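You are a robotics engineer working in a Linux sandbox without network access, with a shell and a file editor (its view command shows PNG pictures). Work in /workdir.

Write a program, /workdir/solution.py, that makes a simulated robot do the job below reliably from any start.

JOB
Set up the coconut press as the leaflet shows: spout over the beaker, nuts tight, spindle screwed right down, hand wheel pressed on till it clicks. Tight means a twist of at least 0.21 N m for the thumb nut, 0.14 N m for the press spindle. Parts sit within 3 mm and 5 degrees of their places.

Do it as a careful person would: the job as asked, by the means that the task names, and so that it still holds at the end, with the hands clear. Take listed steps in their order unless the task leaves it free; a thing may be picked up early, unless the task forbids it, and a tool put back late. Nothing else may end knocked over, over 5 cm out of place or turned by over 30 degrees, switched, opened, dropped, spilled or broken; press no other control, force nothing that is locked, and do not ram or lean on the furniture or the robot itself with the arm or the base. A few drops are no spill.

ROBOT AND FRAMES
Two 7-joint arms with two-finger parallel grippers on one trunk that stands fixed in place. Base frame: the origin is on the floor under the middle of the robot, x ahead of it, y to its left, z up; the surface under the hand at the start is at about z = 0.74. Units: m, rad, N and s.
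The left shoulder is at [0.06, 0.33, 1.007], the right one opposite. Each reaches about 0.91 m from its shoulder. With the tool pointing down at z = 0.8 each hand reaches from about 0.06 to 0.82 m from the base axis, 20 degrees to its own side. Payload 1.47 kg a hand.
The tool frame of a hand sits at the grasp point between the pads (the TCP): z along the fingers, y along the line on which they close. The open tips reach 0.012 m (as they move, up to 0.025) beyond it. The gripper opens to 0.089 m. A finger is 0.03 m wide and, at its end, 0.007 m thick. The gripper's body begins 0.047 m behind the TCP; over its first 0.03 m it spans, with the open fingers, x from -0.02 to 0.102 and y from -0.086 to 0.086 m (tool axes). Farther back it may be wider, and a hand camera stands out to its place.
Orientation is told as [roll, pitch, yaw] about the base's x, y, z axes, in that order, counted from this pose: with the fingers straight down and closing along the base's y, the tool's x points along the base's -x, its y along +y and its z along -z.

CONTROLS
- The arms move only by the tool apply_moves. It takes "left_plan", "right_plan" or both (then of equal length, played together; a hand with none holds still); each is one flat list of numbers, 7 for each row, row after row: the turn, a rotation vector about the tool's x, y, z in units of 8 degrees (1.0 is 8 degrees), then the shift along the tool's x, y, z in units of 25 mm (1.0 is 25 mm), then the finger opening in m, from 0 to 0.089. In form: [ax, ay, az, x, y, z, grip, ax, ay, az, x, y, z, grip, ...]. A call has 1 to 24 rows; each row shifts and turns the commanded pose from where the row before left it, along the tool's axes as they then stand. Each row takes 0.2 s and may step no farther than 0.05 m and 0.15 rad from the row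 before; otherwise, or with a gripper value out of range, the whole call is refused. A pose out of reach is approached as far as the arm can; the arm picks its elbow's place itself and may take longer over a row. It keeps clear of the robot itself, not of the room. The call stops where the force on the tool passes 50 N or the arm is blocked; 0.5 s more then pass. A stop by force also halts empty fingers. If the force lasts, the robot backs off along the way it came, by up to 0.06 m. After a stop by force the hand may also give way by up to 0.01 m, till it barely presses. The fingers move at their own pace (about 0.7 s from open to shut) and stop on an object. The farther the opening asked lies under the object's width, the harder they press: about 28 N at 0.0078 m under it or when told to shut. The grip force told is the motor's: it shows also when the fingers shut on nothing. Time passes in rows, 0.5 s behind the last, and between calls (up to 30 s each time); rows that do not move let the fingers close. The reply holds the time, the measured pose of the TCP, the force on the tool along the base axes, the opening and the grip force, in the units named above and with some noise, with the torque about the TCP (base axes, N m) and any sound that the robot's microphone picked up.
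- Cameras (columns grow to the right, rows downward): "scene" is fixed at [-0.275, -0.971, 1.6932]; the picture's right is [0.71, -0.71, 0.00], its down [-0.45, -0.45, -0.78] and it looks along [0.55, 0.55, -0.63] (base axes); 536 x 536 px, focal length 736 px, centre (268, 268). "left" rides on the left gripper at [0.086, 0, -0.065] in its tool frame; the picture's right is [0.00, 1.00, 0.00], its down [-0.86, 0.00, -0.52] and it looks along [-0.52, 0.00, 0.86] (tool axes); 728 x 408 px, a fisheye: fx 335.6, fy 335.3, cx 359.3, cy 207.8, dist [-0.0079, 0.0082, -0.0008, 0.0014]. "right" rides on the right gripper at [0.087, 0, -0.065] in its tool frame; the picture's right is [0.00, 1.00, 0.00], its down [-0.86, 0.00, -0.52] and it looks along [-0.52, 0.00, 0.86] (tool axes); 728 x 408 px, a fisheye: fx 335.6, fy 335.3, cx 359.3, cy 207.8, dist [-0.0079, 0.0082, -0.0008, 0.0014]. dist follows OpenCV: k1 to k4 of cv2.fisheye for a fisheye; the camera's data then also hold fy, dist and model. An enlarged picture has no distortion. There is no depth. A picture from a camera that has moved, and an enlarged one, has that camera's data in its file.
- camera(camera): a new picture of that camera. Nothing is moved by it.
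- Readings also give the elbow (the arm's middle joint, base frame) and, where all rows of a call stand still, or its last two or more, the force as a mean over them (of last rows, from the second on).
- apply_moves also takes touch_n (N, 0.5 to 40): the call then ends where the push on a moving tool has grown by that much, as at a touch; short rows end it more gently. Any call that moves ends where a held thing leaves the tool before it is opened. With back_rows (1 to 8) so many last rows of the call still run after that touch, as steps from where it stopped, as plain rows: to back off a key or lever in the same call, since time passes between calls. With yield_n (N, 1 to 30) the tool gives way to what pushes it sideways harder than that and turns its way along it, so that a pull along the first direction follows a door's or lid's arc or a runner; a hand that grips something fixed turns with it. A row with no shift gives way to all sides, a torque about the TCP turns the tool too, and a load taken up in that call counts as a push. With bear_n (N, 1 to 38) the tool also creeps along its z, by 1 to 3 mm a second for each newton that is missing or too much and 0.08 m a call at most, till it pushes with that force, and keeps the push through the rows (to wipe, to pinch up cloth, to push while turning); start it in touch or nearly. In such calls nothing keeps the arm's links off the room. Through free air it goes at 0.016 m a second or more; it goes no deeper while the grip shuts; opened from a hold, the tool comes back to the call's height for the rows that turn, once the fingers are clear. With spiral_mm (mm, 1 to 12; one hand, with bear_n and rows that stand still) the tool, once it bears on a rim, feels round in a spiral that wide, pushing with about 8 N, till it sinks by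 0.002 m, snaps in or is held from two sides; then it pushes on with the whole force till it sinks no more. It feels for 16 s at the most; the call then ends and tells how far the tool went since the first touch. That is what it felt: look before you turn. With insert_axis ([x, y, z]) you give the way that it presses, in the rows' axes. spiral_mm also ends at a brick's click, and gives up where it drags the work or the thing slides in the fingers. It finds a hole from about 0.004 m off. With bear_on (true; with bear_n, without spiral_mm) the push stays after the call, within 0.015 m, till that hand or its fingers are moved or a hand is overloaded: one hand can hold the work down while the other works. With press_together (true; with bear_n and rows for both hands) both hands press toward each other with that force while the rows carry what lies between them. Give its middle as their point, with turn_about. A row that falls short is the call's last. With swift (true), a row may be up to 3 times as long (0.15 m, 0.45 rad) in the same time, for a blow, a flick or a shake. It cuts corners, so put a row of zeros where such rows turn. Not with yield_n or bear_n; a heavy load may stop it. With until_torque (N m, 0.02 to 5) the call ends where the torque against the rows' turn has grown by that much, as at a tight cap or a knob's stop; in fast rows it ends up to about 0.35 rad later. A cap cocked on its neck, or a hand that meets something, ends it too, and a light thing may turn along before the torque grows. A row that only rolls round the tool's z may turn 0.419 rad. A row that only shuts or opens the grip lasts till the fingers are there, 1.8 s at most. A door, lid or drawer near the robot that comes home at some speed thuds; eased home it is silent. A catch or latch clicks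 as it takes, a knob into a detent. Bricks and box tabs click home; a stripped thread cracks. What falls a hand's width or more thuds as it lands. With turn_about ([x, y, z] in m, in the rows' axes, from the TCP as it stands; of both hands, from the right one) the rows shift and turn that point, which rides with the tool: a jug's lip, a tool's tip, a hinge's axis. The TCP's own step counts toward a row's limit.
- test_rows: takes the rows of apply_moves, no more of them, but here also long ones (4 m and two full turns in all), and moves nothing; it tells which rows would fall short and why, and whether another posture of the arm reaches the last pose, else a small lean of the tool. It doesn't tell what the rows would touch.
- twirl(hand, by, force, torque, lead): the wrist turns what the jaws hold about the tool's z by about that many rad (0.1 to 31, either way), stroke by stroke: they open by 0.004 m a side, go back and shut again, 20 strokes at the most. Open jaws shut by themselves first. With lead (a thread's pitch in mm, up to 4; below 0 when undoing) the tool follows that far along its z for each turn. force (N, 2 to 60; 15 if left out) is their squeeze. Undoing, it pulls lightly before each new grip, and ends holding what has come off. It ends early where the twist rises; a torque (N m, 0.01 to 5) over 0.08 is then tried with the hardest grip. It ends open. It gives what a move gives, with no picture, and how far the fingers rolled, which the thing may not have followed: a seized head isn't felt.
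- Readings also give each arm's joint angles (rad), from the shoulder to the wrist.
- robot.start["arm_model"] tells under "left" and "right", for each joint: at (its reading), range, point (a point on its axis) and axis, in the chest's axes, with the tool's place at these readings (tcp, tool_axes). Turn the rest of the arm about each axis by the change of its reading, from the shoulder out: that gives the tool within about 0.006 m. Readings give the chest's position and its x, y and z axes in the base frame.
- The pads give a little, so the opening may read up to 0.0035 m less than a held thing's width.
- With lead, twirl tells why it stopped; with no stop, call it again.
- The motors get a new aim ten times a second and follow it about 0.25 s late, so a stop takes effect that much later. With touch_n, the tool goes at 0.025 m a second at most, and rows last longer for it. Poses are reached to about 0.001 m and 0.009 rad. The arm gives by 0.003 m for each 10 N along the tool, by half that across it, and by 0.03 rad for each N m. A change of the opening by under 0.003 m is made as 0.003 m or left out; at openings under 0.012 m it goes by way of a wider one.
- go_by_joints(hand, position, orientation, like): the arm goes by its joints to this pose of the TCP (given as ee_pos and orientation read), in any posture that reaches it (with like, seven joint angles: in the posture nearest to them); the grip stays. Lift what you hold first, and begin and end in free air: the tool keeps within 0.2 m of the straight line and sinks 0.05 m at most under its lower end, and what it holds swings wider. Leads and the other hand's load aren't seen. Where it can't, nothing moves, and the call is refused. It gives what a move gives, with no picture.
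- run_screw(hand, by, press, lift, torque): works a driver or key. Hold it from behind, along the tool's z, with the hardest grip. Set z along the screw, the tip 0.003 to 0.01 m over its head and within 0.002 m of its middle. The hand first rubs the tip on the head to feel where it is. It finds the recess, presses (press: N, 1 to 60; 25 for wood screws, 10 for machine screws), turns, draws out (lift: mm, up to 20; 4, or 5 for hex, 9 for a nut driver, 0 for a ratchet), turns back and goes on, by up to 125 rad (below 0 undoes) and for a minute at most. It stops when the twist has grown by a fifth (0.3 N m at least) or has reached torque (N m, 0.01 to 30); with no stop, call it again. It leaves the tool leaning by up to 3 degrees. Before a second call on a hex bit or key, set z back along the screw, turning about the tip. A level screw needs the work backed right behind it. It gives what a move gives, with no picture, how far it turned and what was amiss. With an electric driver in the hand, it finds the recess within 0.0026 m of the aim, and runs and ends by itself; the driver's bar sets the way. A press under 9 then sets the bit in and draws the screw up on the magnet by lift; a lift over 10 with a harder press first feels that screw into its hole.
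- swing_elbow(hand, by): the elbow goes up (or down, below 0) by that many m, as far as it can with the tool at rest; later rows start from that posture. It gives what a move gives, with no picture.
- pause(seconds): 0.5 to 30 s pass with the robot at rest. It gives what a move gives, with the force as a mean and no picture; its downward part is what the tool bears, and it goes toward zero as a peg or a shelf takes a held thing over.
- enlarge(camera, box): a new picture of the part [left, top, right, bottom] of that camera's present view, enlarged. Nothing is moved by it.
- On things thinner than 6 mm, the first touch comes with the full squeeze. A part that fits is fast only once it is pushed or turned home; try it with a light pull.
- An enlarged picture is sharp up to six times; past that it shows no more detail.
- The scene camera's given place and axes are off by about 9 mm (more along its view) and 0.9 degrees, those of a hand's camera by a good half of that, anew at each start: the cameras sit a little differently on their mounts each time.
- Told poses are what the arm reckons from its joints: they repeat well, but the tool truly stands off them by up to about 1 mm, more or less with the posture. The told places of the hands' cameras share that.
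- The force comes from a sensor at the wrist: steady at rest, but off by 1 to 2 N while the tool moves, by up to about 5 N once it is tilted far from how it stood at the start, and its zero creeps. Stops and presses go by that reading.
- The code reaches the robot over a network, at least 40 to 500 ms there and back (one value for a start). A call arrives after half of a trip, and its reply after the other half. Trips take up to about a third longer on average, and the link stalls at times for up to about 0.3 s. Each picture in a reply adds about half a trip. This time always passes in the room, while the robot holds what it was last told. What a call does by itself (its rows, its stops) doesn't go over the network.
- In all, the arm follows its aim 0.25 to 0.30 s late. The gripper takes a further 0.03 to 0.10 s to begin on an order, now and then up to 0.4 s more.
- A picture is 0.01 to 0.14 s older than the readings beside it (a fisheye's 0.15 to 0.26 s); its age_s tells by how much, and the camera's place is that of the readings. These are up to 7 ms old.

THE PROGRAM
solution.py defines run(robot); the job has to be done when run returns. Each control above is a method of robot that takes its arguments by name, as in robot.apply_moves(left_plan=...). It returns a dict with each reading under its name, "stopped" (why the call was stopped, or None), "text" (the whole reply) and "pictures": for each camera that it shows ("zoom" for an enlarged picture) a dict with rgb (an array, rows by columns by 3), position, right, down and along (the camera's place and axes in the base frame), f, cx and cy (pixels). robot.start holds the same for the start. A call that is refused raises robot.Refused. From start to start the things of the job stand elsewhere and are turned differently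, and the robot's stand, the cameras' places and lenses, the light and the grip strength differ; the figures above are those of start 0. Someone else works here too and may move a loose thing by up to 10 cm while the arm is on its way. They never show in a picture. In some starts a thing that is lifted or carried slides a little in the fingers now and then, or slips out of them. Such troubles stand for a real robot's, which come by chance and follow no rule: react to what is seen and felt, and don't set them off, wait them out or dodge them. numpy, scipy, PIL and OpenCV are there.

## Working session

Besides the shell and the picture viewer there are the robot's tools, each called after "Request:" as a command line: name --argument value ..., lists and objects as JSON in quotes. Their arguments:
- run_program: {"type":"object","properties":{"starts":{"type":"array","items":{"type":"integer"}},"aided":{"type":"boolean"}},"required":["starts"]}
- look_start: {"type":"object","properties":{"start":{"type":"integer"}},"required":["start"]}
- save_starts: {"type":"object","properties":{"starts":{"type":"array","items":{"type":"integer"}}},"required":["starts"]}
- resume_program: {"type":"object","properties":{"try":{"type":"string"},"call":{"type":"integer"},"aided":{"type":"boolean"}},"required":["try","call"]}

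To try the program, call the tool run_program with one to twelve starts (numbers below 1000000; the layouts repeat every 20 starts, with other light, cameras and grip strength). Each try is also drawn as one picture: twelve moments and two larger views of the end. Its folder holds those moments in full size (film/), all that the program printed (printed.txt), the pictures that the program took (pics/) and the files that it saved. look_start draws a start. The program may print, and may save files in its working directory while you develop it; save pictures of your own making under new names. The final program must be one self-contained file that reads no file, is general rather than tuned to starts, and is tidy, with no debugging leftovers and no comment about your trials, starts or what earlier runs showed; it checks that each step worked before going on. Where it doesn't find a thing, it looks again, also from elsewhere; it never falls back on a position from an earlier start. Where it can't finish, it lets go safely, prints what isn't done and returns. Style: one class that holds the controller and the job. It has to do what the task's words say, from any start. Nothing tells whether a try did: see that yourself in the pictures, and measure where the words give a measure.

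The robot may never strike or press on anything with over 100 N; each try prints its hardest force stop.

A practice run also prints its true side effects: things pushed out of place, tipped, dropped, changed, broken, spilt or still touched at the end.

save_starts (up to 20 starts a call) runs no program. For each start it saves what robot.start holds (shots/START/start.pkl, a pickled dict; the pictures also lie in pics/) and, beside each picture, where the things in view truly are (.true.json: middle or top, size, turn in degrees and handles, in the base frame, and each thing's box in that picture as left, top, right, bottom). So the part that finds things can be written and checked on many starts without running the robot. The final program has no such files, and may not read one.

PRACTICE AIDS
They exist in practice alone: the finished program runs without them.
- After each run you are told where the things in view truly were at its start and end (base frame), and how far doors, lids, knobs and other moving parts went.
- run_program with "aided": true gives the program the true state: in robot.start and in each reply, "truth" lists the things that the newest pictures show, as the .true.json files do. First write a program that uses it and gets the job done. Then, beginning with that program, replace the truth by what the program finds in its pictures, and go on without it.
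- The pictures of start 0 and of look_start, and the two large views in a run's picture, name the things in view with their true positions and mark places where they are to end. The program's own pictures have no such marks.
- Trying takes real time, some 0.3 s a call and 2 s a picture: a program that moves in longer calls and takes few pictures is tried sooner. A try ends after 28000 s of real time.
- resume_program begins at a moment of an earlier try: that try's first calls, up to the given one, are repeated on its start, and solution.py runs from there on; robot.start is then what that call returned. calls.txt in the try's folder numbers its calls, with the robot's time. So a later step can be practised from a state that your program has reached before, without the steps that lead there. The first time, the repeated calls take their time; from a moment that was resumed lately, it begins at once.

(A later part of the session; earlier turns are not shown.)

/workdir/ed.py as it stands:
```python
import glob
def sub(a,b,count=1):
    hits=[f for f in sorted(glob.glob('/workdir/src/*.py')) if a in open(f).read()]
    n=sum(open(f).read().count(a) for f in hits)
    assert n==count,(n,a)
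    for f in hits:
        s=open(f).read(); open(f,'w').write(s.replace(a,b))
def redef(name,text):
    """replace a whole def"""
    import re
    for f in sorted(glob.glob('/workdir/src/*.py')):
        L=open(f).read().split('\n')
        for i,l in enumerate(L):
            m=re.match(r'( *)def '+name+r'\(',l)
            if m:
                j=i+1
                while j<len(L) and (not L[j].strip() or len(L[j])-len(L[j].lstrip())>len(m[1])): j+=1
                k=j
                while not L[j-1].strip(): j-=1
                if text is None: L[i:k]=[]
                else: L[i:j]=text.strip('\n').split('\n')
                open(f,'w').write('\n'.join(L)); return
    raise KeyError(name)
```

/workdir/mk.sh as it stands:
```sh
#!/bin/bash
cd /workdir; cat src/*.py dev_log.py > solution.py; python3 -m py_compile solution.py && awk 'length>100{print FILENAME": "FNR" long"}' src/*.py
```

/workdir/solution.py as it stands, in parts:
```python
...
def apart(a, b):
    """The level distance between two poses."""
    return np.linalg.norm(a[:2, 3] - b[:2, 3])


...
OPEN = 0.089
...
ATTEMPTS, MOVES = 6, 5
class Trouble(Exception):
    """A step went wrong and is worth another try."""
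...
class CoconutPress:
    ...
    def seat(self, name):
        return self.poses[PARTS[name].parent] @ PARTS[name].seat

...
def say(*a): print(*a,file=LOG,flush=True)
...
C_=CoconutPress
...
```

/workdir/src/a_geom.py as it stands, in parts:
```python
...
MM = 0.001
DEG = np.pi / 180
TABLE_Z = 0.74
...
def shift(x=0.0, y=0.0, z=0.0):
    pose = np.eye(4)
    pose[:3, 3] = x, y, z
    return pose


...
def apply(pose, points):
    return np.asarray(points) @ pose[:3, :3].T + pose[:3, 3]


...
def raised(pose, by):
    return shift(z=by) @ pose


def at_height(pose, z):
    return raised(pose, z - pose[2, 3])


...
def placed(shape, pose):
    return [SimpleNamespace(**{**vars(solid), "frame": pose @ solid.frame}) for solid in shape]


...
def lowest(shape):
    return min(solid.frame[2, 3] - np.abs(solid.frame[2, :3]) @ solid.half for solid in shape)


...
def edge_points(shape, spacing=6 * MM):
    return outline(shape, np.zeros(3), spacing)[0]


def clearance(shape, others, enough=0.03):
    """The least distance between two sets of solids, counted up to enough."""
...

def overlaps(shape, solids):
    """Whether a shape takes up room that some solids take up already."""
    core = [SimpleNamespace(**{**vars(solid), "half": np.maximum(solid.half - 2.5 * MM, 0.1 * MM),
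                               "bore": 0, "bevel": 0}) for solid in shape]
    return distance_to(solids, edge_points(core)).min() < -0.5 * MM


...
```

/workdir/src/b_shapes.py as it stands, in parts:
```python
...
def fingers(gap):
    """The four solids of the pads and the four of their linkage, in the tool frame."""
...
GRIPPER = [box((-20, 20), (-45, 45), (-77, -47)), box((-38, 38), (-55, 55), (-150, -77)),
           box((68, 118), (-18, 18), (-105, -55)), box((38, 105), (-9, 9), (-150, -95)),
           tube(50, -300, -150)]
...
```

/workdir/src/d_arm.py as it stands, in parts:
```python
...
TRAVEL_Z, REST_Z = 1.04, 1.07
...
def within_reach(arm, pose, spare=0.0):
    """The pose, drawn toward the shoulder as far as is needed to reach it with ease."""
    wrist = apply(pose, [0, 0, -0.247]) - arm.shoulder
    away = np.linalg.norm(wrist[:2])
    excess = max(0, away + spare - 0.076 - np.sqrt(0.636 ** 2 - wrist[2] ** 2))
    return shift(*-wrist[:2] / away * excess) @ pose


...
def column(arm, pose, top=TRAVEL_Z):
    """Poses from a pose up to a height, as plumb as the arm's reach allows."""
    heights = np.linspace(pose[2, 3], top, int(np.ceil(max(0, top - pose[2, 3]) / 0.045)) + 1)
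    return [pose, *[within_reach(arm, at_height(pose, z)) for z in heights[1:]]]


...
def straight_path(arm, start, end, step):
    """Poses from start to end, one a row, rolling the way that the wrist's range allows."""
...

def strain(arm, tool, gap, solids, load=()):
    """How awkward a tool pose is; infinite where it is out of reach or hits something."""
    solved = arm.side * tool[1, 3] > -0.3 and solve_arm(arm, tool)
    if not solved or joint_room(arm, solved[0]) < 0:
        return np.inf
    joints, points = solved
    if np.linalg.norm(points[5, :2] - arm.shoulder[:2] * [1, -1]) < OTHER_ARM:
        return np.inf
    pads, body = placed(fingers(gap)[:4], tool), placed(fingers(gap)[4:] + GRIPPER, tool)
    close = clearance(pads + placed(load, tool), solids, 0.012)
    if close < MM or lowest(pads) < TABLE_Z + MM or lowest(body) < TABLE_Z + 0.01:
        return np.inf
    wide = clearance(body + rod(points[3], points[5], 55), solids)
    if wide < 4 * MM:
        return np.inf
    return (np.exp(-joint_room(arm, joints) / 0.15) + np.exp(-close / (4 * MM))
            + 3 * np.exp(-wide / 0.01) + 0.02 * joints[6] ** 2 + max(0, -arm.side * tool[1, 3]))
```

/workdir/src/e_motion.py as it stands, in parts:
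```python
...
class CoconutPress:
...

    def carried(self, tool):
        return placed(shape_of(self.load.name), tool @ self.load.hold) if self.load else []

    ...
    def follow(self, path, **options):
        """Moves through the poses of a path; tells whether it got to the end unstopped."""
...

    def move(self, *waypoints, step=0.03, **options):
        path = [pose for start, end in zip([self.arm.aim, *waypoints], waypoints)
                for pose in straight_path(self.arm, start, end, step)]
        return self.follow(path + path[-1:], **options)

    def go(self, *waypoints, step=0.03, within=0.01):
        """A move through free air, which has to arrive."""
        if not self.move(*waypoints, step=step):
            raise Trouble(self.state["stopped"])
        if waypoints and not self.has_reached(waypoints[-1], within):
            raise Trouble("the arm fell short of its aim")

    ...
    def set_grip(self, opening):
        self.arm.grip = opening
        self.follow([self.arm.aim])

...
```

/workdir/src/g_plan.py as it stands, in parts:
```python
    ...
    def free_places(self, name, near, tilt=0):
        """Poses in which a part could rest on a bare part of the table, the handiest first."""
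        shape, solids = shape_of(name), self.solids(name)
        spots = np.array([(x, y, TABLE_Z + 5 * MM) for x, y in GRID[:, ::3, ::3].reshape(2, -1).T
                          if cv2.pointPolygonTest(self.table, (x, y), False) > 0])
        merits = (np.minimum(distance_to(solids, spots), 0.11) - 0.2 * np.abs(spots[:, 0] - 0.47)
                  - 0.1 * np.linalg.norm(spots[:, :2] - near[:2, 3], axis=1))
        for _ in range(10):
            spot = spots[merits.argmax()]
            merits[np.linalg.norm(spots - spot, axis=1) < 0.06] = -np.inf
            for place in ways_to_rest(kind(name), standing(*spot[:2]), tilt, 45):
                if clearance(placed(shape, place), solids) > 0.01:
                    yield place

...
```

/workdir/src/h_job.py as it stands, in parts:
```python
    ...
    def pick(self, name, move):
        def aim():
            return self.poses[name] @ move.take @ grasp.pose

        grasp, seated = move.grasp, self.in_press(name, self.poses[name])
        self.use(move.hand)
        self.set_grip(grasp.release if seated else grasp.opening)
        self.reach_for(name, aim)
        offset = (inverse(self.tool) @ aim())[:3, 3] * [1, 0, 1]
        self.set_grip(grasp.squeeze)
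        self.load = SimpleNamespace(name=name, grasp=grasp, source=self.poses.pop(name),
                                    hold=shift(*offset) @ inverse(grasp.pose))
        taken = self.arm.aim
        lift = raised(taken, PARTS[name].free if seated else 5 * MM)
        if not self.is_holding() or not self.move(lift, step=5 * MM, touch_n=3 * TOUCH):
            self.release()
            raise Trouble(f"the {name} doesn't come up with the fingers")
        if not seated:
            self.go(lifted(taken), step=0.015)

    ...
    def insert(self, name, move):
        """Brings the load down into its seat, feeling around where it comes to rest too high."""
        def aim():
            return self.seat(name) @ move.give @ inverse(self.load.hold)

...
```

```bash
cd /workdir && cat > st.sh <<'E'
#!/bin/bash
# st.sh run from-pattern [to-pattern]
for d in runs/$1*; do echo "== $d"; grep -v '^  ' $d/log.txt | sed 's/ true \[[^]]*\]//; s/ lean 0.0\/0//; s/ ([0-9.]*s)$//' | awk -v a="${2:-.}" -v b="${3:-@@@}" '$0~a{f=1} f&&$0~b{exit} f' | cut -c1-170; done
E
cat > /tmp/e2.py <<'E'
import sys; sys.path.insert(0,'/workdir')
from ed import *
sub('''def overlaps(''','''def ruggedness(peaks, corners, width):
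    """The length of a way, weighted with the height of whatever peaks lie within a width of it."""
    total = 0
    for start, end in zip(corners, corners[1:]):
        spots = np.linspace(start, end, 41)[1::2, None]
        near = np.linalg.norm(spots - peaks[:, :2], axis=2) < width
        tops = (near * (peaks[:, 2] - TABLE_Z)).max(1)
        total += np.linalg.norm(end - start) * (0.04 + tops.mean())
    return total


def overlaps(''')
redef('travel','''
    def detour(self, goal):
        """A tool pose by way of which the load passes around things rather than over them."""
        load, peaks = edge_points(self.carried(np.eye(4))), edge_points(self.solids(), 0.012)
        start, end = (apply(tool, load.mean(0))[:2] for tool in (self.arm.aim, goal))
        width = np.linalg.norm(apply(goal, load)[:, :2] - end, axis=1).max() + 0.022
        offsets = [radius * np.array([np.cos(angle), np.sin(angle)])
                   for radius in (0.11, 0.18, 0.26) for angle in np.arange(0, 360, 15) * DEG]
        for offset in sorted([np.zeros(2), *offsets],
                             key=lambda by: ruggedness(peaks, (start, end + by, end), width)):
            via = shift(*offset) @ goal
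            if not offset.any() or (self.is_on_table(*end + offset) and np.isfinite(
                    strain(self.arm, raised(via, 0.03), self.arm.grip, []))):
                return via

    def travel(self, goal):
        """Goes up, across and down, clear of everything; a load is kept as low as may be."""
        def clear_height(pose):
            for z in max(level, pose[2, 3]) + np.arange(0, 0.35, 0.01):
                tool = within_reach(arm, at_height(pose, z))
                moving = placed(hand, tool) + self.carried(tool)
                if z > REST_Z or min(lowest(moving) - TABLE_Z, clearance(moving, solids)) > 0.02:
                    break
            return z

        arm, solids, hand = self.arm, self.solids(), fingers(self.arm.grip) + GRIPPER
        level = (min if self.load else max)(arm.aim[2, 3], goal[2, 3])
        corners = [arm.aim, self.detour(goal), goal] if self.load else [arm.aim, goal]
        way = path_through(arm, [at_height(pose, level) for pose in corners], 0.025)
        way = [arm.aim, *way[:-1], goal]
        least = ndimage.maximum_filter1d([clear_height(pose) for pose in way], 3)
        heights = np.minimum(np.maximum.accumulate(least), np.maximum.accumulate(least[::-1])[::-1])
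        self.go(*column(arm, arm.aim, heights[0])[1:])
        self.go(*[within_reach(arm, at_height(pose, z)) for pose, z in zip(way, heights)][1:])
        self.go(*column(arm, goal, heights[-1])[-2::-1])
''')
redef('move','''
    def move(self, *waypoints, step=0.03, **options):
        path = path_through(self.arm, [self.arm.aim, *waypoints], step)
        return self.follow(path + path[-1:], **options)
''')
sub('''def strain(''','''def path_through(arm, corners, step):
    return [pose for start, end in zip(corners, corners[1:])
            for pose in straight_path(arm, start, end, step)]


def strain(''')
sub('''    def carried(self''','''    def is_on_table(self, x, y):
        return cv2.pointPolygonTest(self.table, (x, y), False) > 0

    def carried(self''')
sub('if cv2.pointPolygonTest(self.table, (x, y), False) > 0])','if self.is_on_table(x, y)])')
sub('''        self.set_grip(grasp.squeeze)
        self.load =''','''        for spare in (12.4, 9.3, 6.2, 3.1, 0) if grasp.squeeze else (0,):
            self.set_grip(min(grasp.opening, grasp.squeeze + spare * MM))
        self.load =''')
E
python3 /tmp/e2.py; ./mk.sh;  ./st.sh 031_start23 "> place second nut" "> screw second" | tail -32; ./st.sh 031_start25 "> place basket" "> place cake" | head -20
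```

```text
#338 t625/1204 > place second nut
#338 < plan second nut right grasp 1 cost 1.26 take 105 give -150 
#343 < measure second nut 0.70 err [0.5 0.9 0. ]
#346 < measure second nut 0.63 err [1.  1.5 0. ]
#350 !! place stopped in row 6 (right hand): the held thing left the tool; the commanded pose is now the measured one
#350 t651/1243 > free_hand 
#355 t664/1253 > look_around second nut
#384 < look_around err [ 0.5 -0.2  0. ] yaw 0.4
#384 t701/1301 > place second nut
#384 t701/1301 > find_again second nut
#395 < inspect -0.00 at [ 569.6 -350.3] tilt 103 err [-26.3  36.6   8.2] lean 77.4/180
#417 < inspect 0.70 at [ 608.5 -404.1] tilt 180 err [ 0.3 -1.5  0. ] lean 0.0/180
#417 < plan second nut right grasp 20 cost 0.66 take 105 give 90 RELAY [ 502.1 -394.9  758.4]90
#423 < measure second nut 0.56 err [1.  2.4 0. ] lean 0.0/180
#426 < measure second nut 0.69 err [1.5 3.1 0. ] lean 0.0/180
#431 !! place stopped in row 10 (right hand): the held thing left the tool; the commanded pose is now the measured one
#431 t820/1449 > free_hand 
#436 t832/1461 > look_around second nut
#464 < look_around err [ 0.5 -0.2  0. ] yaw 0.4
#464 t869/1510 > place second nut
#464 t869/1510 > find_again second nut
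#475 < inspect 0.00 at [ 544.4 -405.1] tilt 117 err [15.8 46.3  8. ] lean 63.3/0
#497 < inspect 0.67 at [ 516.8 -467.6] tilt 0 err [ 0.3 -0.5  0. ]
#497 < plan second nut right grasp 1 cost 1.26 take 105 give -150 
#503 < measure second nut 0.69 err [1.1 1.4 0. ]
#506 < measure second nut 0.65 err [1.4 2.3 0. ]
#513 < measure_hold second nut 0.57 slid [ 1.6 -0.2  1. ] [-0.  0. -0.] err [0.1 2.1 0.1] lean 0.1/0
#513 < measure base 0.57 err [0.9 1.  0. ] yaw 0.4
#516 < measure_hold second nut 0.65 slid [ 1.5 -0.3  0.8] [0. 0. 0.] err [0.2 2.5 0.4] lean 0.1/0
#516 < measure base 0.60 err [0.8 0.9 0. ] yaw 0.4
#518 < sink 0.8
#522 < is_seated second nut True off [-1.5  0.1  0. ] ['0.70 z185.3 l0.0', '0.69 z186.5 l1.9'] err [-0.4  1.3  0.3]
== runs/031_start25
#116 t263/521 > place basket
#116 < plan basket left grasp 1 cost 0.53 take 135 give 150 
#121 < measure basket 0.75 err [ 0.3 -1.4  0. ]
#124 < measure basket 0.74 err [ 0.4 -0.9  0. ]
#128 !! place stopped in row 7 (left hand): the held thing left the tool; the commanded pose is now the measured one
#128 t292/568 > free_hand 
#133 t305/582 > look_around basket
#161 < look_around err [-0.7 -0.4  0. ] yaw -0.2
#161 t349/649 > place basket
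#161 t349/649 > find_again basket
#172 < inspect 0.03 at [620.7 395.5] tilt 99 err [-32.2 -71.3  16. ] lean 81.3/0
#194 < inspect 0.77 at [645.2 476.1] tilt 0 err [-0.2 -0.5  0. ]
#194 < plan basket left grasp 1 cost 0.49 take -165 give 150 
#199 < measure basket 0.82 err [ 0.3 -0.8  0. ]
#202 < measure basket 0.81 err [ 0.6 -0.4  0. ]
#209 < measure_hold basket 0.74 slid [1.1 1.3 1.1] [-0.3  0.   0.9] err [ 0.6 -0.  -0.4] lean 0.3/0
#209 < measure pan 0.60 err [ 1. -0.  0.] yaw -0.3
#212 < measure_hold basket 0.76 slid [1.2 1.5 0.7] [-0.5  0.   1. ] err [ 0.5 -0.1 -0.2] lean 0.3/0
#212 < measure pan 0.58 err [0.9 0.  0. ] yaw -0.3
```

```bash
cd /workdir && cat > dev_drop.py <<'E'


def run(robot,_run=run):
    rng=np.random.default_rng(int(abs(sum(robot.start['left_ee_pos'])+sum(robot.start['right_ee_pos']))*1e4)+int(robot.start['pictures']['left']['f']*100))
    names=['beaker','pan','basket','cake','plate','plate','bar','first nut','second nut','spindle','spindle','wheel','wheel']
    todo=set(rng.choice(names,3)); say('DROPS',todo); print('drops',*todo)
    travel,go=C_.travel,C_.go
    def travel2(j,goal):
        j.cut=j.load and j.load.name in todo and apart(goal@j.load.hold,j.seat(j.load.name))<.01 and (goal,rng.uniform(.01,.09))
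        try: travel(j,goal)
        finally: j.cut=None
    def go2(j,*w,**k):
        if getattr(j,'cut',None) and w and apart(w[-1],j.cut[0])<j.cut[1]:
            i=[apart(p,j.cut[0])<j.cut[1] for p in w].index(True); go(j,*w[:max(i,1)]); n=j.load.name
            todo.discard(n); say('DROP',n,((j.tool@j.load.hold)-j.seat(n))[:3,3]*1000); j.set_grip(min(OPEN,j.load.grasp.width+.02)); raise Trouble('test drop')
        go(j,*w,**k)
    C_.travel,C_.go=travel2,go2
    global ATTEMPTS; ATTEMPTS=4
    _run(robot)
E
./mk.sh; cat dev_drop.py >> solution.py
```

```text
(no output)
```

Request:
run_program --starts '[40,42,43,45,46,47,49,50,51,53,56,57]' --aided true

```text
start 40: the program ran to its end; ended at 1853 s after 838 calls; force stops 0; side effects: none; picture: runs/032_start40/film.png
truly, at the start (base frame, m): coconut press base middle [0.378, -0.11, 0.838], turned -42.0 degrees; milk beaker middle [0.292, 0.132, 0.76], turned -101.0 degrees; spout pan middle [0.455, 0.108, 0.753], turned -96.0 degrees; press basket middle [0.547, 0.294, 0.771], turned 39.0 degrees; grated coconut cake middle [0.375, 0.289, 0.768], turned -73.0 degrees; pressing plate middle [0.295, -0.317, 0.759], turned 149.0 degrees; cross bar middle [0.575, -0.464, 0.75], turned 68.0 degrees; thumb nut middle [0.313, -0.442, 0.748], turned 169.0 degrees; thumb nut middle [0.407, -0.4, 0.748], turned 8.0 degrees; press spindle middle [0.421, -0.33, 0.756], turned -33.0 degrees; hand wheel middle [0.457, -0.57, 0.756], turned 25.0 degrees; spindle holder middle [0.431, -0.303, 0.755], turned -100.0 degrees; leaflet middle [0.727, -0.06, 0.873], turned -86.0 degrees; coconut dish middle [0.375, 0.289, 0.745], turned -73.0 degrees
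truly, at the end (base frame, m): coconut press base middle [0.379, -0.11, 0.838], turned -42.0 degrees; milk beaker middle [0.337, -0.157, 0.775], turned -166.0 degrees; spout pan middle [0.39, -0.098, 0.819], turned -43.0 degrees; press basket middle [0.401, -0.087, 0.841], turned 57.0 degrees; pressing plate middle [0.401, -0.087, 0.877], turned -120.0 degrees; cross bar middle [0.4, -0.087, 0.912], turned -42.0 degrees; thumb nut middle [0.46, -0.142, 0.926], turned -159.0 degrees; thumb nut middle [0.339, -0.032, 0.926], turned 78.0 degrees; press spindle middle [0.4, -0.087, 0.933], turned 114.0 degrees; hand wheel middle [0.401, -0.087, 0.973], turned 88.0 degrees; spindle holder middle [0.431, -0.303, 0.755], turned -100.0 degrees; coconut dish middle [0.376, 0.289, 0.745], turned -73.0 degrees
drops beaker bar
Trouble with the beaker: test drop.
Trouble with the bar: test drop.
The press is set up.

start 42: the program ran to its end; ended at 1858 s after 871 calls; force stops 0; side effects: press nut0 on the floor; press nut0 was dropped, not set down; press cake was dropped, not set down; picture: runs/032_start42/film.png
truly, at the start (base frame, m): coconut press base middle [0.401, 0.006, 0.838], turned 104.0 degrees; milk beaker middle [0.331, 0.232, 0.76], turned -166.0 degrees; spout pan middle [0.505, 0.271, 0.753], turned -18.0 degrees; press basket middle [0.485, 0.445, 0.771], turned -172.0 degrees; grated coconut cake middle [0.339, 0.358, 0.768], turned -83.0 degrees; pressing plate middle [0.34, -0.312, 0.759], turned -170.0 degrees; cross bar middle [0.567, -0.134, 0.75], turned 93.0 degrees; thumb nut middle [0.248, -0.192, 0.748], turned -66.0 degrees; thumb nut middle [0.303, -0.446, 0.748], turned 24.0 degrees; press spindle middle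 [0.482, -0.205, 0.752], turned -76.0 degrees; hand wheel middle [0.454, -0.4, 0.756], turned -32.0 degrees; spindle holder middle [0.425, -0.21, 0.755], turned -90.0 degrees; leaflet middle [0.728, 0.021, 0.873], turned -83.0 degrees; coconut dish middle [0.339, 0.358, 0.745], turned -83.0 degrees
truly, at the end (base frame, m): coconut press base middle [0.401, 0.006, 0.838], turned 104.0 degrees; milk beaker middle [0.462, 0.021, 0.775], turned -154.0 degrees; spout pan middle [0.386, 0.002, 0.819], turned 104.0 degrees; press basket middle [0.371, -0.002, 0.841], turned 172.0 degrees; pressing plate middle [0.37, -0.001, 0.877], turned -109.0 degrees; cross bar middle [0.371, -0.002, 0.912], turned 103.0 degrees; thumb nut middle [1.786, 1.177, 0.015], turned 43.0 degrees; thumb nut middle [0.303, -0.446, 0.748], turned 24.0 degrees; press spindle middle [0.482, -0.205, 0.752], turned -76.0 degrees; hand wheel middle [0.454, -0.4, 0.756], turned -32.0 degrees; coconut dish middle [0.339, 0.358, 0.745], turned -83.0 degrees
drops first nut cake beaker
Trouble with the beaker: the beaker is not where it was.
Trouble with the beaker: test drop.
Trouble with the pan: stopped in row 6 (left hand): the held thing left the tool; the commanded pose is now the measured one.
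Trouble with the cake: test drop.
Trouble with the first nut: test drop.
Stopped: the first nut is nowhere to be seen. Not done: first nut, second nut, spindle, wheel.

start 43: the program ran to its end; ended at 949 s after 377 calls; force stops 0; side effects: none; picture: runs/032_start43/film.png
truly, at the start (base frame, m): coconut press base middle [0.598, -0.03, 0.838], turned -180.0 degrees; milk beaker middle [0.378, 0.148, 0.76], turned 92.0 degrees; spout pan middle [0.568, 0.196, 0.753], turned 98.0 degrees; press basket middle [0.672, 0.443, 0.771], turned 109.0 degrees; grated coconut cake middle [0.525, 0.357, 0.768], turned -80.0 degrees; pressing plate middle [0.417, 0.015, 0.759], turned -124.0 degrees; cross bar middle [0.75, -0.375, 0.75], turned -147.0 degrees; thumb nut middle [0.463, -0.363, 0.748], turned 110.0 degrees; thumb nut middle [0.524, -0.458, 0.748], turned -48.0 degrees; press spindle middle [0.572, -0.182, 0.752], turned 16.0 degrees; hand wheel middle [0.368, -0.182, 0.756], turned -41.0 degrees; spindle holder middle [0.525, -0.26, 0.755], turned -90.0 degrees; coconut dish middle [0.525, 0.357, 0.745], turned -80.0 degrees; leaflet middle [0.859, 0.002, 0.873], turned -94.0 degrees
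truly, at the end (base frame, m): coconut press base middle [0.598, -0.03, 0.838], turned -180.0 degrees; spout pan middle [0.598, 0.054, 0.81], turned -178.0 degrees; press basket middle [0.672, 0.443, 0.771], turned 109.0 degrees; grated coconut cake middle [0.525, 0.357, 0.768], turned -80.0 degrees; pressing plate middle [0.417, 0.015, 0.759], turned -124.0 degrees; cross bar middle [0.75, -0.375, 0.75], turned -147.0 degrees; thumb nut middle [0.463, -0.363, 0.748], turned 110.0 degrees; thumb nut middle [0.524, -0.458, 0.748], turned -48.0 degrees; press spindle middle [0.572, -0.182, 0.752], turned 16.0 degrees; hand wheel middle [0.368, -0.182, 0.756], turned -41.0 degrees; coconut dish middle [0.525, 0.357, 0.745], turned -80.0 degrees; spindle holder middle [0.525, -0.26, 0.755], turned -90.0 degrees
drops second nut spindle pan
Trouble with the pan: the pan is not where it was.
Trouble with the pan: test drop.
Stopped: the pan is nowhere to be seen. Not done: pan, basket, cake, plate, bar, first nut, second nut, spindle, wheel.

start 45: the program ran to its end; ended at 2224 s after 1102 calls; force stops 0; side effects: none; picture: runs/032_start45/film.png
truly, at the start (base frame, m): coconut press base middle [0.55, 0.128, 0.838], turned 56.0 degrees; milk beaker middle [0.364, 0.026, 0.76], turned -134.0 degrees; spout pan middle [0.649, 0.346, 0.753], turned -88.0 degrees; press basket middle [0.677, 0.534, 0.771], turned 118.0 degrees; grated coconut cake middle [0.41, 0.448, 0.768], turned -63.0 degrees; pressing plate middle [0.392, -0.083, 0.759], turned -169.0 degrees; cross bar middle [0.729, -0.223, 0.75], turned -169.0 degrees; thumb nut middle [0.357, -0.186, 0.748], turned 175.0 degrees; thumb nut middle [0.435, -0.336, 0.748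], turned -158.0 degrees; press spindle middle [0.595, -0.095, 0.752], turned 100.0 degrees; hand wheel middle [0.555, -0.309, 0.756], turned 38.0 degrees; spindle holder middle [0.525, -0.11, 0.755], turned -90.0 degrees; coconut dish middle [0.41, 0.448, 0.745], turned -63.0 degrees
truly, at the end (base frame, m): coconut press base middle [0.551, 0.128, 0.838], turned 56.0 degrees; milk beaker middle [0.603, 0.093, 0.775], turned -101.0 degrees; spout pan middle [0.537, 0.138, 0.819], turned 57.0 degrees; press basket middle [0.525, 0.145, 0.841], turned -159.0 degrees; pressing plate middle [0.525, 0.146, 0.877], turned -113.0 degrees; cross bar middle [0.524, 0.146, 0.912], turned -124.0 degrees; thumb nut middle [0.479, 0.077, 0.926], turned -171.0 degrees; thumb nut middle [0.57, 0.214, 0.926], turned 108.0 degrees; press spindle middle [0.524, 0.146, 0.933], turned -15.0 degrees; hand wheel middle [0.524, 0.146, 0.973], turned -57.0 degrees; coconut dish middle [0.41, 0.448, 0.745], turned -63.0 degrees
drops basket spindle beaker
Trouble with the beaker: test drop.
Trouble with the basket: test drop.
Trouble with the spindle: test drop.
The press is set up.

start 46: the program ran to its end; ended at 1869 s after 941 calls; force stops 0; side effects: none; picture: runs/032_start46/film.png
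truly, at the start (base frame, m): coconut press base middle [0.542, -0.057, 0.838], turned -98.0 degrees; milk beaker middle [0.487, 0.14, 0.76], turned 157.0 degrees; spout pan middle [0.636, 0.142, 0.753], turned 103.0 degrees; press basket middle [0.602, 0.29, 0.771], turned 62.0 degrees; grated coconut cake middle [0.449, 0.288, 0.768], turned -102.0 degrees; pressing plate middle [0.367, -0.134, 0.759], turned -166.0 degrees; cross bar middle [0.664, -0.331, 0.75], turned -86.0 degrees; thumb nut middle [0.436, -0.329, 0.748], turned 152.0 degrees; thumb nut middle [0.403, -0.425, 0.748], turned 113.0 degrees; press spindle middle [0.497, -0.179, 0.752], turned 176.0 degrees; hand wheel middle [0.568, -0.364, 0.756], turned 91.0 degrees; spindle holder middle [0.525, -0.26, 0.755], turned -90.0 degrees; coconut dish middle [0.449, 0.288, 0.745], turned -102.0 degrees
truly, at the end (base frame, m): coconut press base middle [0.542, -0.057, 0.838], turned -98.0 degrees; milk beaker middle [0.48, -0.048, 0.775], turned 179.0 degrees; spout pan middle [0.559, -0.059, 0.819], turned -98.0 degrees; press basket middle [0.574, -0.062, 0.841], turned -81.0 degrees; pressing plate middle [0.574, -0.062, 0.877], turned -89.0 degrees; cross bar middle [0.574, -0.061, 0.912], turned 82.0 degrees; thumb nut middle [0.584, 0.02, 0.926], turned -95.0 degrees; thumb nut middle [0.561, -0.142, 0.926], turned 137.0 degrees; press spindle middle [0.498, -0.104, 0.792], turned -20.0 degrees; hand wheel middle [0.568, -0.364, 0.756], turned 91.0 degrees; coconut dish middle [0.449, 0.289, 0.745], turned -102.0 degrees; spindle holder middle [0.525, -0.26, 0.755], turned -90.0 degrees
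drops pan plate spindle
Trouble with the pan: test drop.
Trouble with the plate: test drop.
Trouble with the spindle: test drop.
Stopped: the spindle is nowhere to be seen. Not done: spindle, wheel.

start 47: the program ran to its end; ended at 1053 s after 529 calls; force stops 0; side effects: none; picture: runs/032_start47/film.png
truly, at the start (base frame, m): coconut press base middle [0.493, 0.111, 0.838], turned 3.0 degrees; milk beaker middle [0.339, 0.258, 0.76], turned 111.0 degrees; spout pan middle [0.484, 0.31, 0.753], turned -70.0 degrees; press basket middle [0.502, 0.535, 0.771], turned -83.0 degrees; grated coconut cake middle [0.303, 0.426, 0.768], turned -86.0 degrees; pressing plate middle [0.284, 0.163, 0.759], turned -4.0 degrees; cross bar middle [0.54, -0.251, 0.75], turned 98.0 degrees; thumb nut middle [0.304, -0.244, 0.748], turned -87.0 degrees; thumb nut middle [0.333, -0.295, 0.748], turned 88.0 degrees; press spindle middle [0.319, -0.096, 0.752], turned -31.0 degrees; hand wheel middle [0.441, -0.27, 0.756], turned 127.0 degrees; spindle holder middle [0.425, -0.16, 0.755], turned -90.0 degrees; leaflet middle [0.74, 0.179, 0.873], turned -89.0 degrees; coconut dish middle [0.303, 0.426, 0.745], turned -86.0 degrees
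truly, at the end (base frame, m): coconut press base middle [0.493, 0.111, 0.838], turned 3.0 degrees; milk beaker middle [0.496, 0.048, 0.775], turned 23.0 degrees; spout pan middle [0.493, 0.128, 0.819], turned 3.0 degrees; press basket middle [0.492, 0.143, 0.841], turned -167.0 degrees; pressing plate middle [0.492, 0.142, 0.877], turned 0.0 degrees; cross bar middle [0.491, 0.142, 0.912], turned 3.0 degrees; thumb nut middle [0.573, 0.147, 0.926], turned 172.0 degrees; thumb nut middle [0.328, 0.037, 0.748], turned 107.0 degrees; press spindle middle [0.319, -0.096, 0.752], turned -31.0 degrees; hand wheel middle [0.441, -0.27, 0.756], turned 127.0 degrees; coconut dish middle [0.303, 0.426, 0.745], turned -86.0 degrees
drops wheel spindle second nut
Trouble with the second nut: test drop.
Trouble with the second nut: the second nut has fallen so that no hand can right it.
Trouble with the second nut: the second nut has fallen so that no hand can right it.
Trouble with the second nut: the second nut has fallen so that no hand can right it.
Stopped: the second nut could not be fitted. Not done: second nut, spindle, wheel.

start 49: the program ran to its end; ended at 867 s after 393 calls; force stops 0; side effects: none; picture: runs/032_start49/film.png
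truly, at the start (base frame, m): coconut press base middle [0.406, 0.087, 0.838], turned 87.0 degrees; milk beaker middle [0.366, 0.258, 0.76], turned -14.0 degrees; spout pan middle [0.584, 0.323, 0.753], turned -98.0 degrees; press basket middle [0.757, 0.391, 0.771], turned 138.0 degrees; grated coconut cake middle [0.435, 0.491, 0.768], turned -63.0 degrees; pressing plate middle [0.597, 0.084, 0.759], turned 141.0 degrees; cross bar middle [0.582, -0.282, 0.75], turned -81.0 degrees; thumb nut middle [0.465, -0.176, 0.748], turned -109.0 degrees; thumb nut middle [0.369, -0.253, 0.748], turned 151.0 degrees; press spindle middle [0.386, -0.095, 0.752], turned 107.0 degrees; hand wheel middle [0.474, -0.312, 0.756], turned -149.0 degrees; spindle holder middle [0.525, -0.11, 0.755], turned -90.0 degrees
truly, at the end (base frame, m): coconut press base middle [0.406, 0.087, 0.838], turned 87.0 degrees; milk beaker middle [0.469, 0.084, 0.775], turned -55.0 degrees; spout pan middle [0.39, 0.09, 0.819], turned 91.0 degrees; press basket middle [0.375, 0.089, 0.841], turned 62.0 degrees; pressing plate middle [0.376, 0.089, 0.877], turned 124.0 degrees; cross bar middle [0.456, -0.005, 0.765], turned 36.0 degrees; thumb nut middle [0.465, -0.176, 0.748], turned -109.0 degrees; thumb nut middle [0.369, -0.253, 0.748], turned 151.0 degrees; press spindle middle [0.37, -0.108, 0.752], turned -144.0 degrees; hand wheel middle [0.474, -0.312, 0.756], turned -149.0 degrees; coconut dish middle [0.435, 0.491, 0.745], turned -63.0 degrees
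drops bar spindle
Trouble with the bar: test drop.
Trouble with the bar: the bar lies where no hand can take it.
Trouble with the bar: the bar lies where no hand can take it.
Trouble with the bar: the bar lies where no hand can take it.
Stopped: the bar could not be fitted. Not done: bar, first nut, second nut, spindle, wheel.

start 50: the program ran to its end; ended at 1614 s after 758 calls; force stops 0; side effects: none; picture: runs/032_start50/film.png
truly, at the start (base frame, m): coconut press base middle [0.545, 0.026, 0.838], turned -13.0 degrees; milk beaker middle [0.555, 0.194, 0.76], turned 169.0 degrees; spout pan middle [0.595, 0.333, 0.753], turned -169.0 degrees; press basket middle [0.439, 0.537, 0.771], turned -113.0 degrees; grated coconut cake middle [0.418, 0.387, 0.768], turned -99.0 degrees; pressing plate middle [0.333, 0.09, 0.759], turned -69.0 degrees; cross bar middle [0.634, -0.359, 0.75], turned -5.0 degrees; thumb nut middle [0.371, -0.304, 0.748], turned 57.0 degrees; thumb nut middle [0.458, -0.272, 0.748], turned 125.0 degrees; press spindle middle [0.381, -0.145, 0.752], turned 125.0 degrees; hand wheel middle [0.643, -0.271, 0.756], turned 84.0 degrees; spindle holder middle [0.525, -0.16, 0.755], turned -90.0 degrees; coconut dish middle [0.418, 0.387, 0.745], turned -99.0 degrees; leaflet middle [0.8, 0.135, 0.873], turned -88.0 degrees
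truly, at the end (base frame, m): coconut press base middle [0.545, 0.026, 0.838], turned -13.0 degrees; milk beaker middle [0.531, -0.034, 0.775], turned 107.0 degrees; spout pan middle [0.549, 0.042, 0.819], turned -13.0 degrees; press basket middle [0.554, 0.057, 0.841], turned 130.0 degrees; pressing plate middle [0.554, 0.057, 0.877], turned -99.0 degrees; cross bar middle [0.473, 0.074, 0.912], turned -38.0 degrees; thumb nut middle [0.632, 0.038, 0.926], turned -45.0 degrees; thumb nut middle [0.472, 0.075, 0.931], turned -160.0 degrees; press spindle middle [0.381, -0.145, 0.752], turned 125.0 degrees; hand wheel middle [0.643, -0.271, 0.756], turned 84.0 degrees; coconut dish middle [0.418, 0.387, 0.745], turned -99.0 degrees
drops beaker spindle second nut
Trouble with the beaker: test drop.
Trouble with the bar: stopped in row 3 (right hand): the held thing left the tool; the commanded pose is now the measured one.
Trouble with the second nut: test drop.
Trouble with the second nut: the fingers didn't get around the second nut.
Trouble with the second nut: the second nut is tight but not down.
Trouble with the second nut: the second nut is tight but not down.
Stopped: the second nut could not be fitted. Not done: second nut, spindle, wheel.

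start 51: the program ran to its end; ended at 1342 s after 573 calls; force stops 0; side effects: none; picture: runs/032_start51/film.png
truly, at the start (base frame, m): coconut press base middle [0.546, -0.001, 0.838], turned -95.0 degrees; milk beaker middle [0.393, 0.074, 0.76], turned -172.0 degrees; spout pan middle [0.616, 0.211, 0.753], turned -59.0 degrees; press basket middle [0.639, 0.361, 0.771], turned -86.0 degrees; grated coconut cake middle [0.406, 0.387, 0.768], turned -110.0 degrees; pressing plate middle [0.656, -0.248, 0.759], turned -109.0 degrees; cross bar middle [0.577, -0.146, 0.75], turned 177.0 degrees; thumb nut middle [0.386, -0.2, 0.748], turned -4.0 degrees; thumb nut middle [0.377, -0.354, 0.748], turned 174.0 degrees; press spindle middle [0.432, -0.301, 0.752], turned 109.0 degrees; hand wheel middle [0.53, -0.332, 0.756], turned 133.0 degrees; spindle holder middle [0.525, -0.21, 0.755], turned -90.0 degrees; coconut dish middle [0.406, 0.387, 0.745], turned -110.0 degrees; leaflet middle [0.834, 0.089, 0.873], turned -86.0 degrees
truly, at the end (base frame, m): coconut press base middle [0.546, -0.001, 0.838], turned -95.0 degrees; milk beaker middle [0.483, 0.004, 0.775], turned 138.0 degrees; spout pan middle [0.563, -0.002, 0.819], turned -94.0 degrees; press basket middle [0.578, -0.004, 0.841], turned 132.0 degrees; grated coconut cake middle [0.578, -0.003, 0.834], turned 167.0 degrees; pressing plate middle [0.713, -0.075, 0.759], turned -139.0 degrees; cross bar middle [0.577, -0.146, 0.75], turned 177.0 degrees; thumb nut middle [0.386, -0.2, 0.748], turned -4.0 degrees; thumb nut middle [0.377, -0.354, 0.748], turned 174.0 degrees; press spindle middle [0.432, -0.301, 0.752], turned 109.0 degrees; hand wheel middle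 [0.53, -0.332, 0.756], turned 133.0 degrees; coconut dish middle [0.406, 0.387, 0.745], turned -110.0 degrees
drops plate basket
Trouble with the basket: test drop.
Trouble with the plate: test drop.
Trouble with the plate: the arm fell short of its aim.
Trouble with the plate: the plate has fallen so that no hand can right it.
Trouble with the plate: the plate has fallen so that no hand can right it.
Stopped: the plate could not be fitted. Not done: plate, bar, first nut, second nut, spindle, wheel.

start 53: the program ran to its end; ended at 2674 s after 1123 calls; force stops 0; side effects: press wheel was dropped, not set down; press spindle was dropped, not set down; press nut0 was dropped, not set down; picture: runs/032_start53/film.png
truly, at the start (base frame, m): coconut press base middle [0.439, -0.04, 0.838], turned -90.0 degrees; milk beaker middle [0.259, 0.173, 0.76], turned 61.0 degrees; spout pan middle [0.401, 0.157, 0.753], turned 108.0 degrees; press basket middle [0.596, 0.308, 0.771], turned -73.0 degrees; grated coconut cake middle [0.313, 0.329, 0.768], turned -102.0 degrees; pressing plate middle [0.272, -0.167, 0.759], turned 82.0 degrees; cross bar middle [0.558, -0.376, 0.75], turned -146.0 degrees; thumb nut middle [0.296, -0.296, 0.748], turned -80.0 degrees; thumb nut middle [0.294, -0.359, 0.748], turned -28.0 degrees; press spindle middle [0.403, -0.181, 0.752], turned 66.0 degrees; hand wheel middle [0.379, -0.471, 0.756], turned 60.0 degrees; spindle holder middle [0.439, -0.252, 0.755], turned -93.0 degrees; leaflet middle [0.751, -0.006, 0.873], turned -93.0 degrees
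truly, at the end (base frame, m): coconut press base middle [0.439, -0.04, 0.838], turned -90.0 degrees; milk beaker middle [0.377, -0.04, 0.775], turned 107.0 degrees; spout pan middle [0.456, -0.04, 0.819], turned -90.0 degrees; press basket middle [0.472, -0.041, 0.841], turned -88.0 degrees; pressing plate middle [0.472, -0.041, 0.877], turned 96.0 degrees; cross bar middle [0.47, -0.039, 0.912], turned -90.0 degrees; thumb nut middle [0.47, 0.042, 0.926], turned 116.0 degrees; thumb nut middle [0.47, -0.122, 0.926], turned 3.0 degrees; press spindle middle [0.47, -0.039, 0.933], turned -86.0 degrees; hand wheel middle [0.391, -0.911, 0.767], turned 98.0 degrees; coconut dish middle [0.313, 0.329, 0.745], turned -102.0 degrees; spindle holder middle [0.439, -0.252, 0.755], turned -93.0 degrees
drops wheel second nut spindle
Trouble with the second nut: test drop.
Trouble with the spindle: test drop.
Trouble with the wheel: test drop.
Stopped: the wheel is nowhere to be seen. Not done: wheel.

start 56: the simulator could not run this start; take another

start 57: the simulator could not run this start; take another
```

```bash
cd /workdir; ./st.sh 032_start50 "> place bar" | grep -v "free_hand\|look_around" | head -70
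```

```text
== runs/032_start50
#289 t640/1076 > place bar
#289 < plan bar right grasp 0 cost 1.01 take 180 give 0 
#294 < measure bar 0.86 err [ 0.6 -0.6  0.5]
#297 < measure bar 0.85 err [ 0.4 -0.3  0.5]
#300 !! place stopped in row 3 (right hand): the held thing left the tool; the commanded pose is now the measured one
#334 t714/1176 > place bar
#334 t714/1176 > find_again bar
#347 < inspect 0.86 at [ 633.6 -359.7] tilt 0 err [0.6 0.1 0.5]
#347 < plan bar right grasp 0 cost 1.03 take 0 give 0 
#352 < measure bar 0.86 err [ 0.7 -0.3  0.5]
#355 < measure bar 0.36 err [82.2 -7.9  0.5]
#363 < measure_hold bar 0.37 slid [ 1.6  0.6 -0.8] [ 0.  -0.   0.1] err [ 79.8 -19.5   2. ] lean 0.2/0
#363 < measure base 0.72 err [-0.7 -0.7  0. ] yaw -0.5
#366 < measure_hold bar 0.37 slid [ 1.6  1.  -1.4] [ 0.  -0.   0.5] err [ 80.1 -19.6   2.4] lean 0.2/0
#366 < measure base 0.68 err [-0.4 -0.8  0. ] yaw -0.5
#368 < sink 1.1
#372 < is_seated bar True off [-1.2  0.   0. ] ['0.31 z162.0 l0.0', '0.33 z160.1 l1.9'] err [ 78.7 -18.4   0.5] lean 0.0/5
#372 t825/1406 > place first nut
#372 < plan first nut right grasp 1 cost 1.48 take 135 give 45 
#378 < measure first nut 0.63 err [ 0.7 -0.3  0. ]
#381 < measure first nut 0.69 err [ 0.7 -0.3  0. ]
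#388 < measure_hold first nut 0.52 slid [0.1 0.4 0.3] [ 0. -0.  0.] err [-0.1 -1.1 -0.4] lean 0.2/0
#388 < measure base 0.57 err [0.3 0.3 0. ] yaw -0.3
#391 < measure_hold first nut 0.56 slid [ 0.1  0.3 -0.2] [ 0. -0. -0.] err [-0.4 -0.3  0.7] lean 0.2/0
#391 < measure base 0.57 err [0.1 0.3 0. ] yaw -0.4
#393 < sink 0.5
#397 < is_seated first nut True off [-0.5  0.1  0. ] ['0.70 z185.3 l0.0', '0.72 z187.1 l2.3'] err [-0.3 -0.1  0.3]
#397 t879/1514 > screw first nut
#397 < plan_strokes first nut left pitch 0 angle 4.7
#405 < measure first nut 0.71 err [ 0.3 -0.7  0.3]
#408 < measure first nut 0.70 err [-0.  -0.7  0.3]
#455 < tighten True
#459 < is_seated first nut True off [-0.2  0.1 -7.3] ['0.70 z178.0 l0.0', '0.74 z179.7 l0.6'] err [-0.1 -0.1  0. ]
#459 t1017/1774 > place second nut
#459 < plan second nut right grasp 0 cost 1.25 take 15 give 60 
#467 < measure second nut 0.65 err [-0.3 -0.8  0. ]
#470 < measure second nut 0.70 err [-0.4 -0.7  0. ]
DROP second nut [-10.4 -42.5  29.4]
#475 !! place test drop
#509 t1111/1923 > place second nut
#509 t1111/1923 > find_again second nut
#518 < inspect 0.74 at [462.2  33.1] tilt 0 err [-0.9 -0.2 -1. ]
#518 < plan second nut left grasp 6 cost 2.80 take 165 give 30 
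#523 < measure second nut 0.76 err [ 1.   1.5 -1. ]
#524 !! place the fingers didn't get around the second nut
#557 t1221/2096 > place second nut
#557 t1221/2096 > find_again second nut
#567 < inspect 0.74 at [464.   35.5] tilt 0 err [-0.6 -0.1 -1. ]
#567 < plan second nut left grasp 4 cost 4.35 take 180 give -15 
#576 < measure second nut 0.79 err [ 0.   1.4 -1. ]
#579 < measure second nut 0.73 err [ 0.8  2.1 -1. ]
#586 < measure_hold second nut 0.65 slid [-0.1  0.1 -0.1] [-0.  -0.   0.1] err [-2.1  0.3 -0.5] lean 0.3/1
#586 < measure base 0.60 err [-0.8 -1.2  0. ] yaw -0.5
#589 < measure_hold second nut 0.64 slid [-0.1  0.2  0.1] [-0.  -0.   0.2] err [-2.2  0.6 -0.3] lean 0.2/1
#589 < measure base 0.61 err [-0.6 -1.3  0. ] yaw -0.5
#592 < sink 10.1
#595 < measure_hold second nut 0.72 slid [-0.1  0.5 -0.1] [-0.1 -0.   0.3] err [-2.2  0.  -0.8] lean 0.3/1
#598 < sink 10.2
#601 < measure_hold second nut 0.62 slid [-0.1  0.4 -0.1] [-0.2 -0.1  0.7] err [-2.6  0.5 -0.8] lean 0.4/1
#604 < sink 9.9
#607 < measure_hold second nut 0.60 slid [-0.1  0.7 -0.3] [-0.2 -0.1  1. ] err [-2.7  0.2 -0.6] lean 0.1/1
#610 < sink 10.1
#613 < measure_hold second nut 0.56 slid [-0.1  0.5 -0.7] [-0.3 -0.1  1.1] err [-2.2  0.7 -0.6] lean 0.1/2
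#616 < sink 9.5
#619 < measure_hold second nut 0.56 slid [-0.1  0.7 -0.5] [-0.3 -0.1  1.3] err [-2.5  0.9 -0.2] lean 0.6/2
#622 < sink 9.1
#625 < measure_hold second nut 0.69 slid [ 1.7  0.5 -2.1] [-0.3 -2.1  1.2] err [-0.1 -1.1  0.3] lean 2.1/2
#628 < sink 0.7
#632 < is_seated second nut True off [-1.   0.9  0. ] ['0.73 z185.3 l0.0', '0.71 z185.8 l0.2'] err [-1.   0.2  0.3]
```

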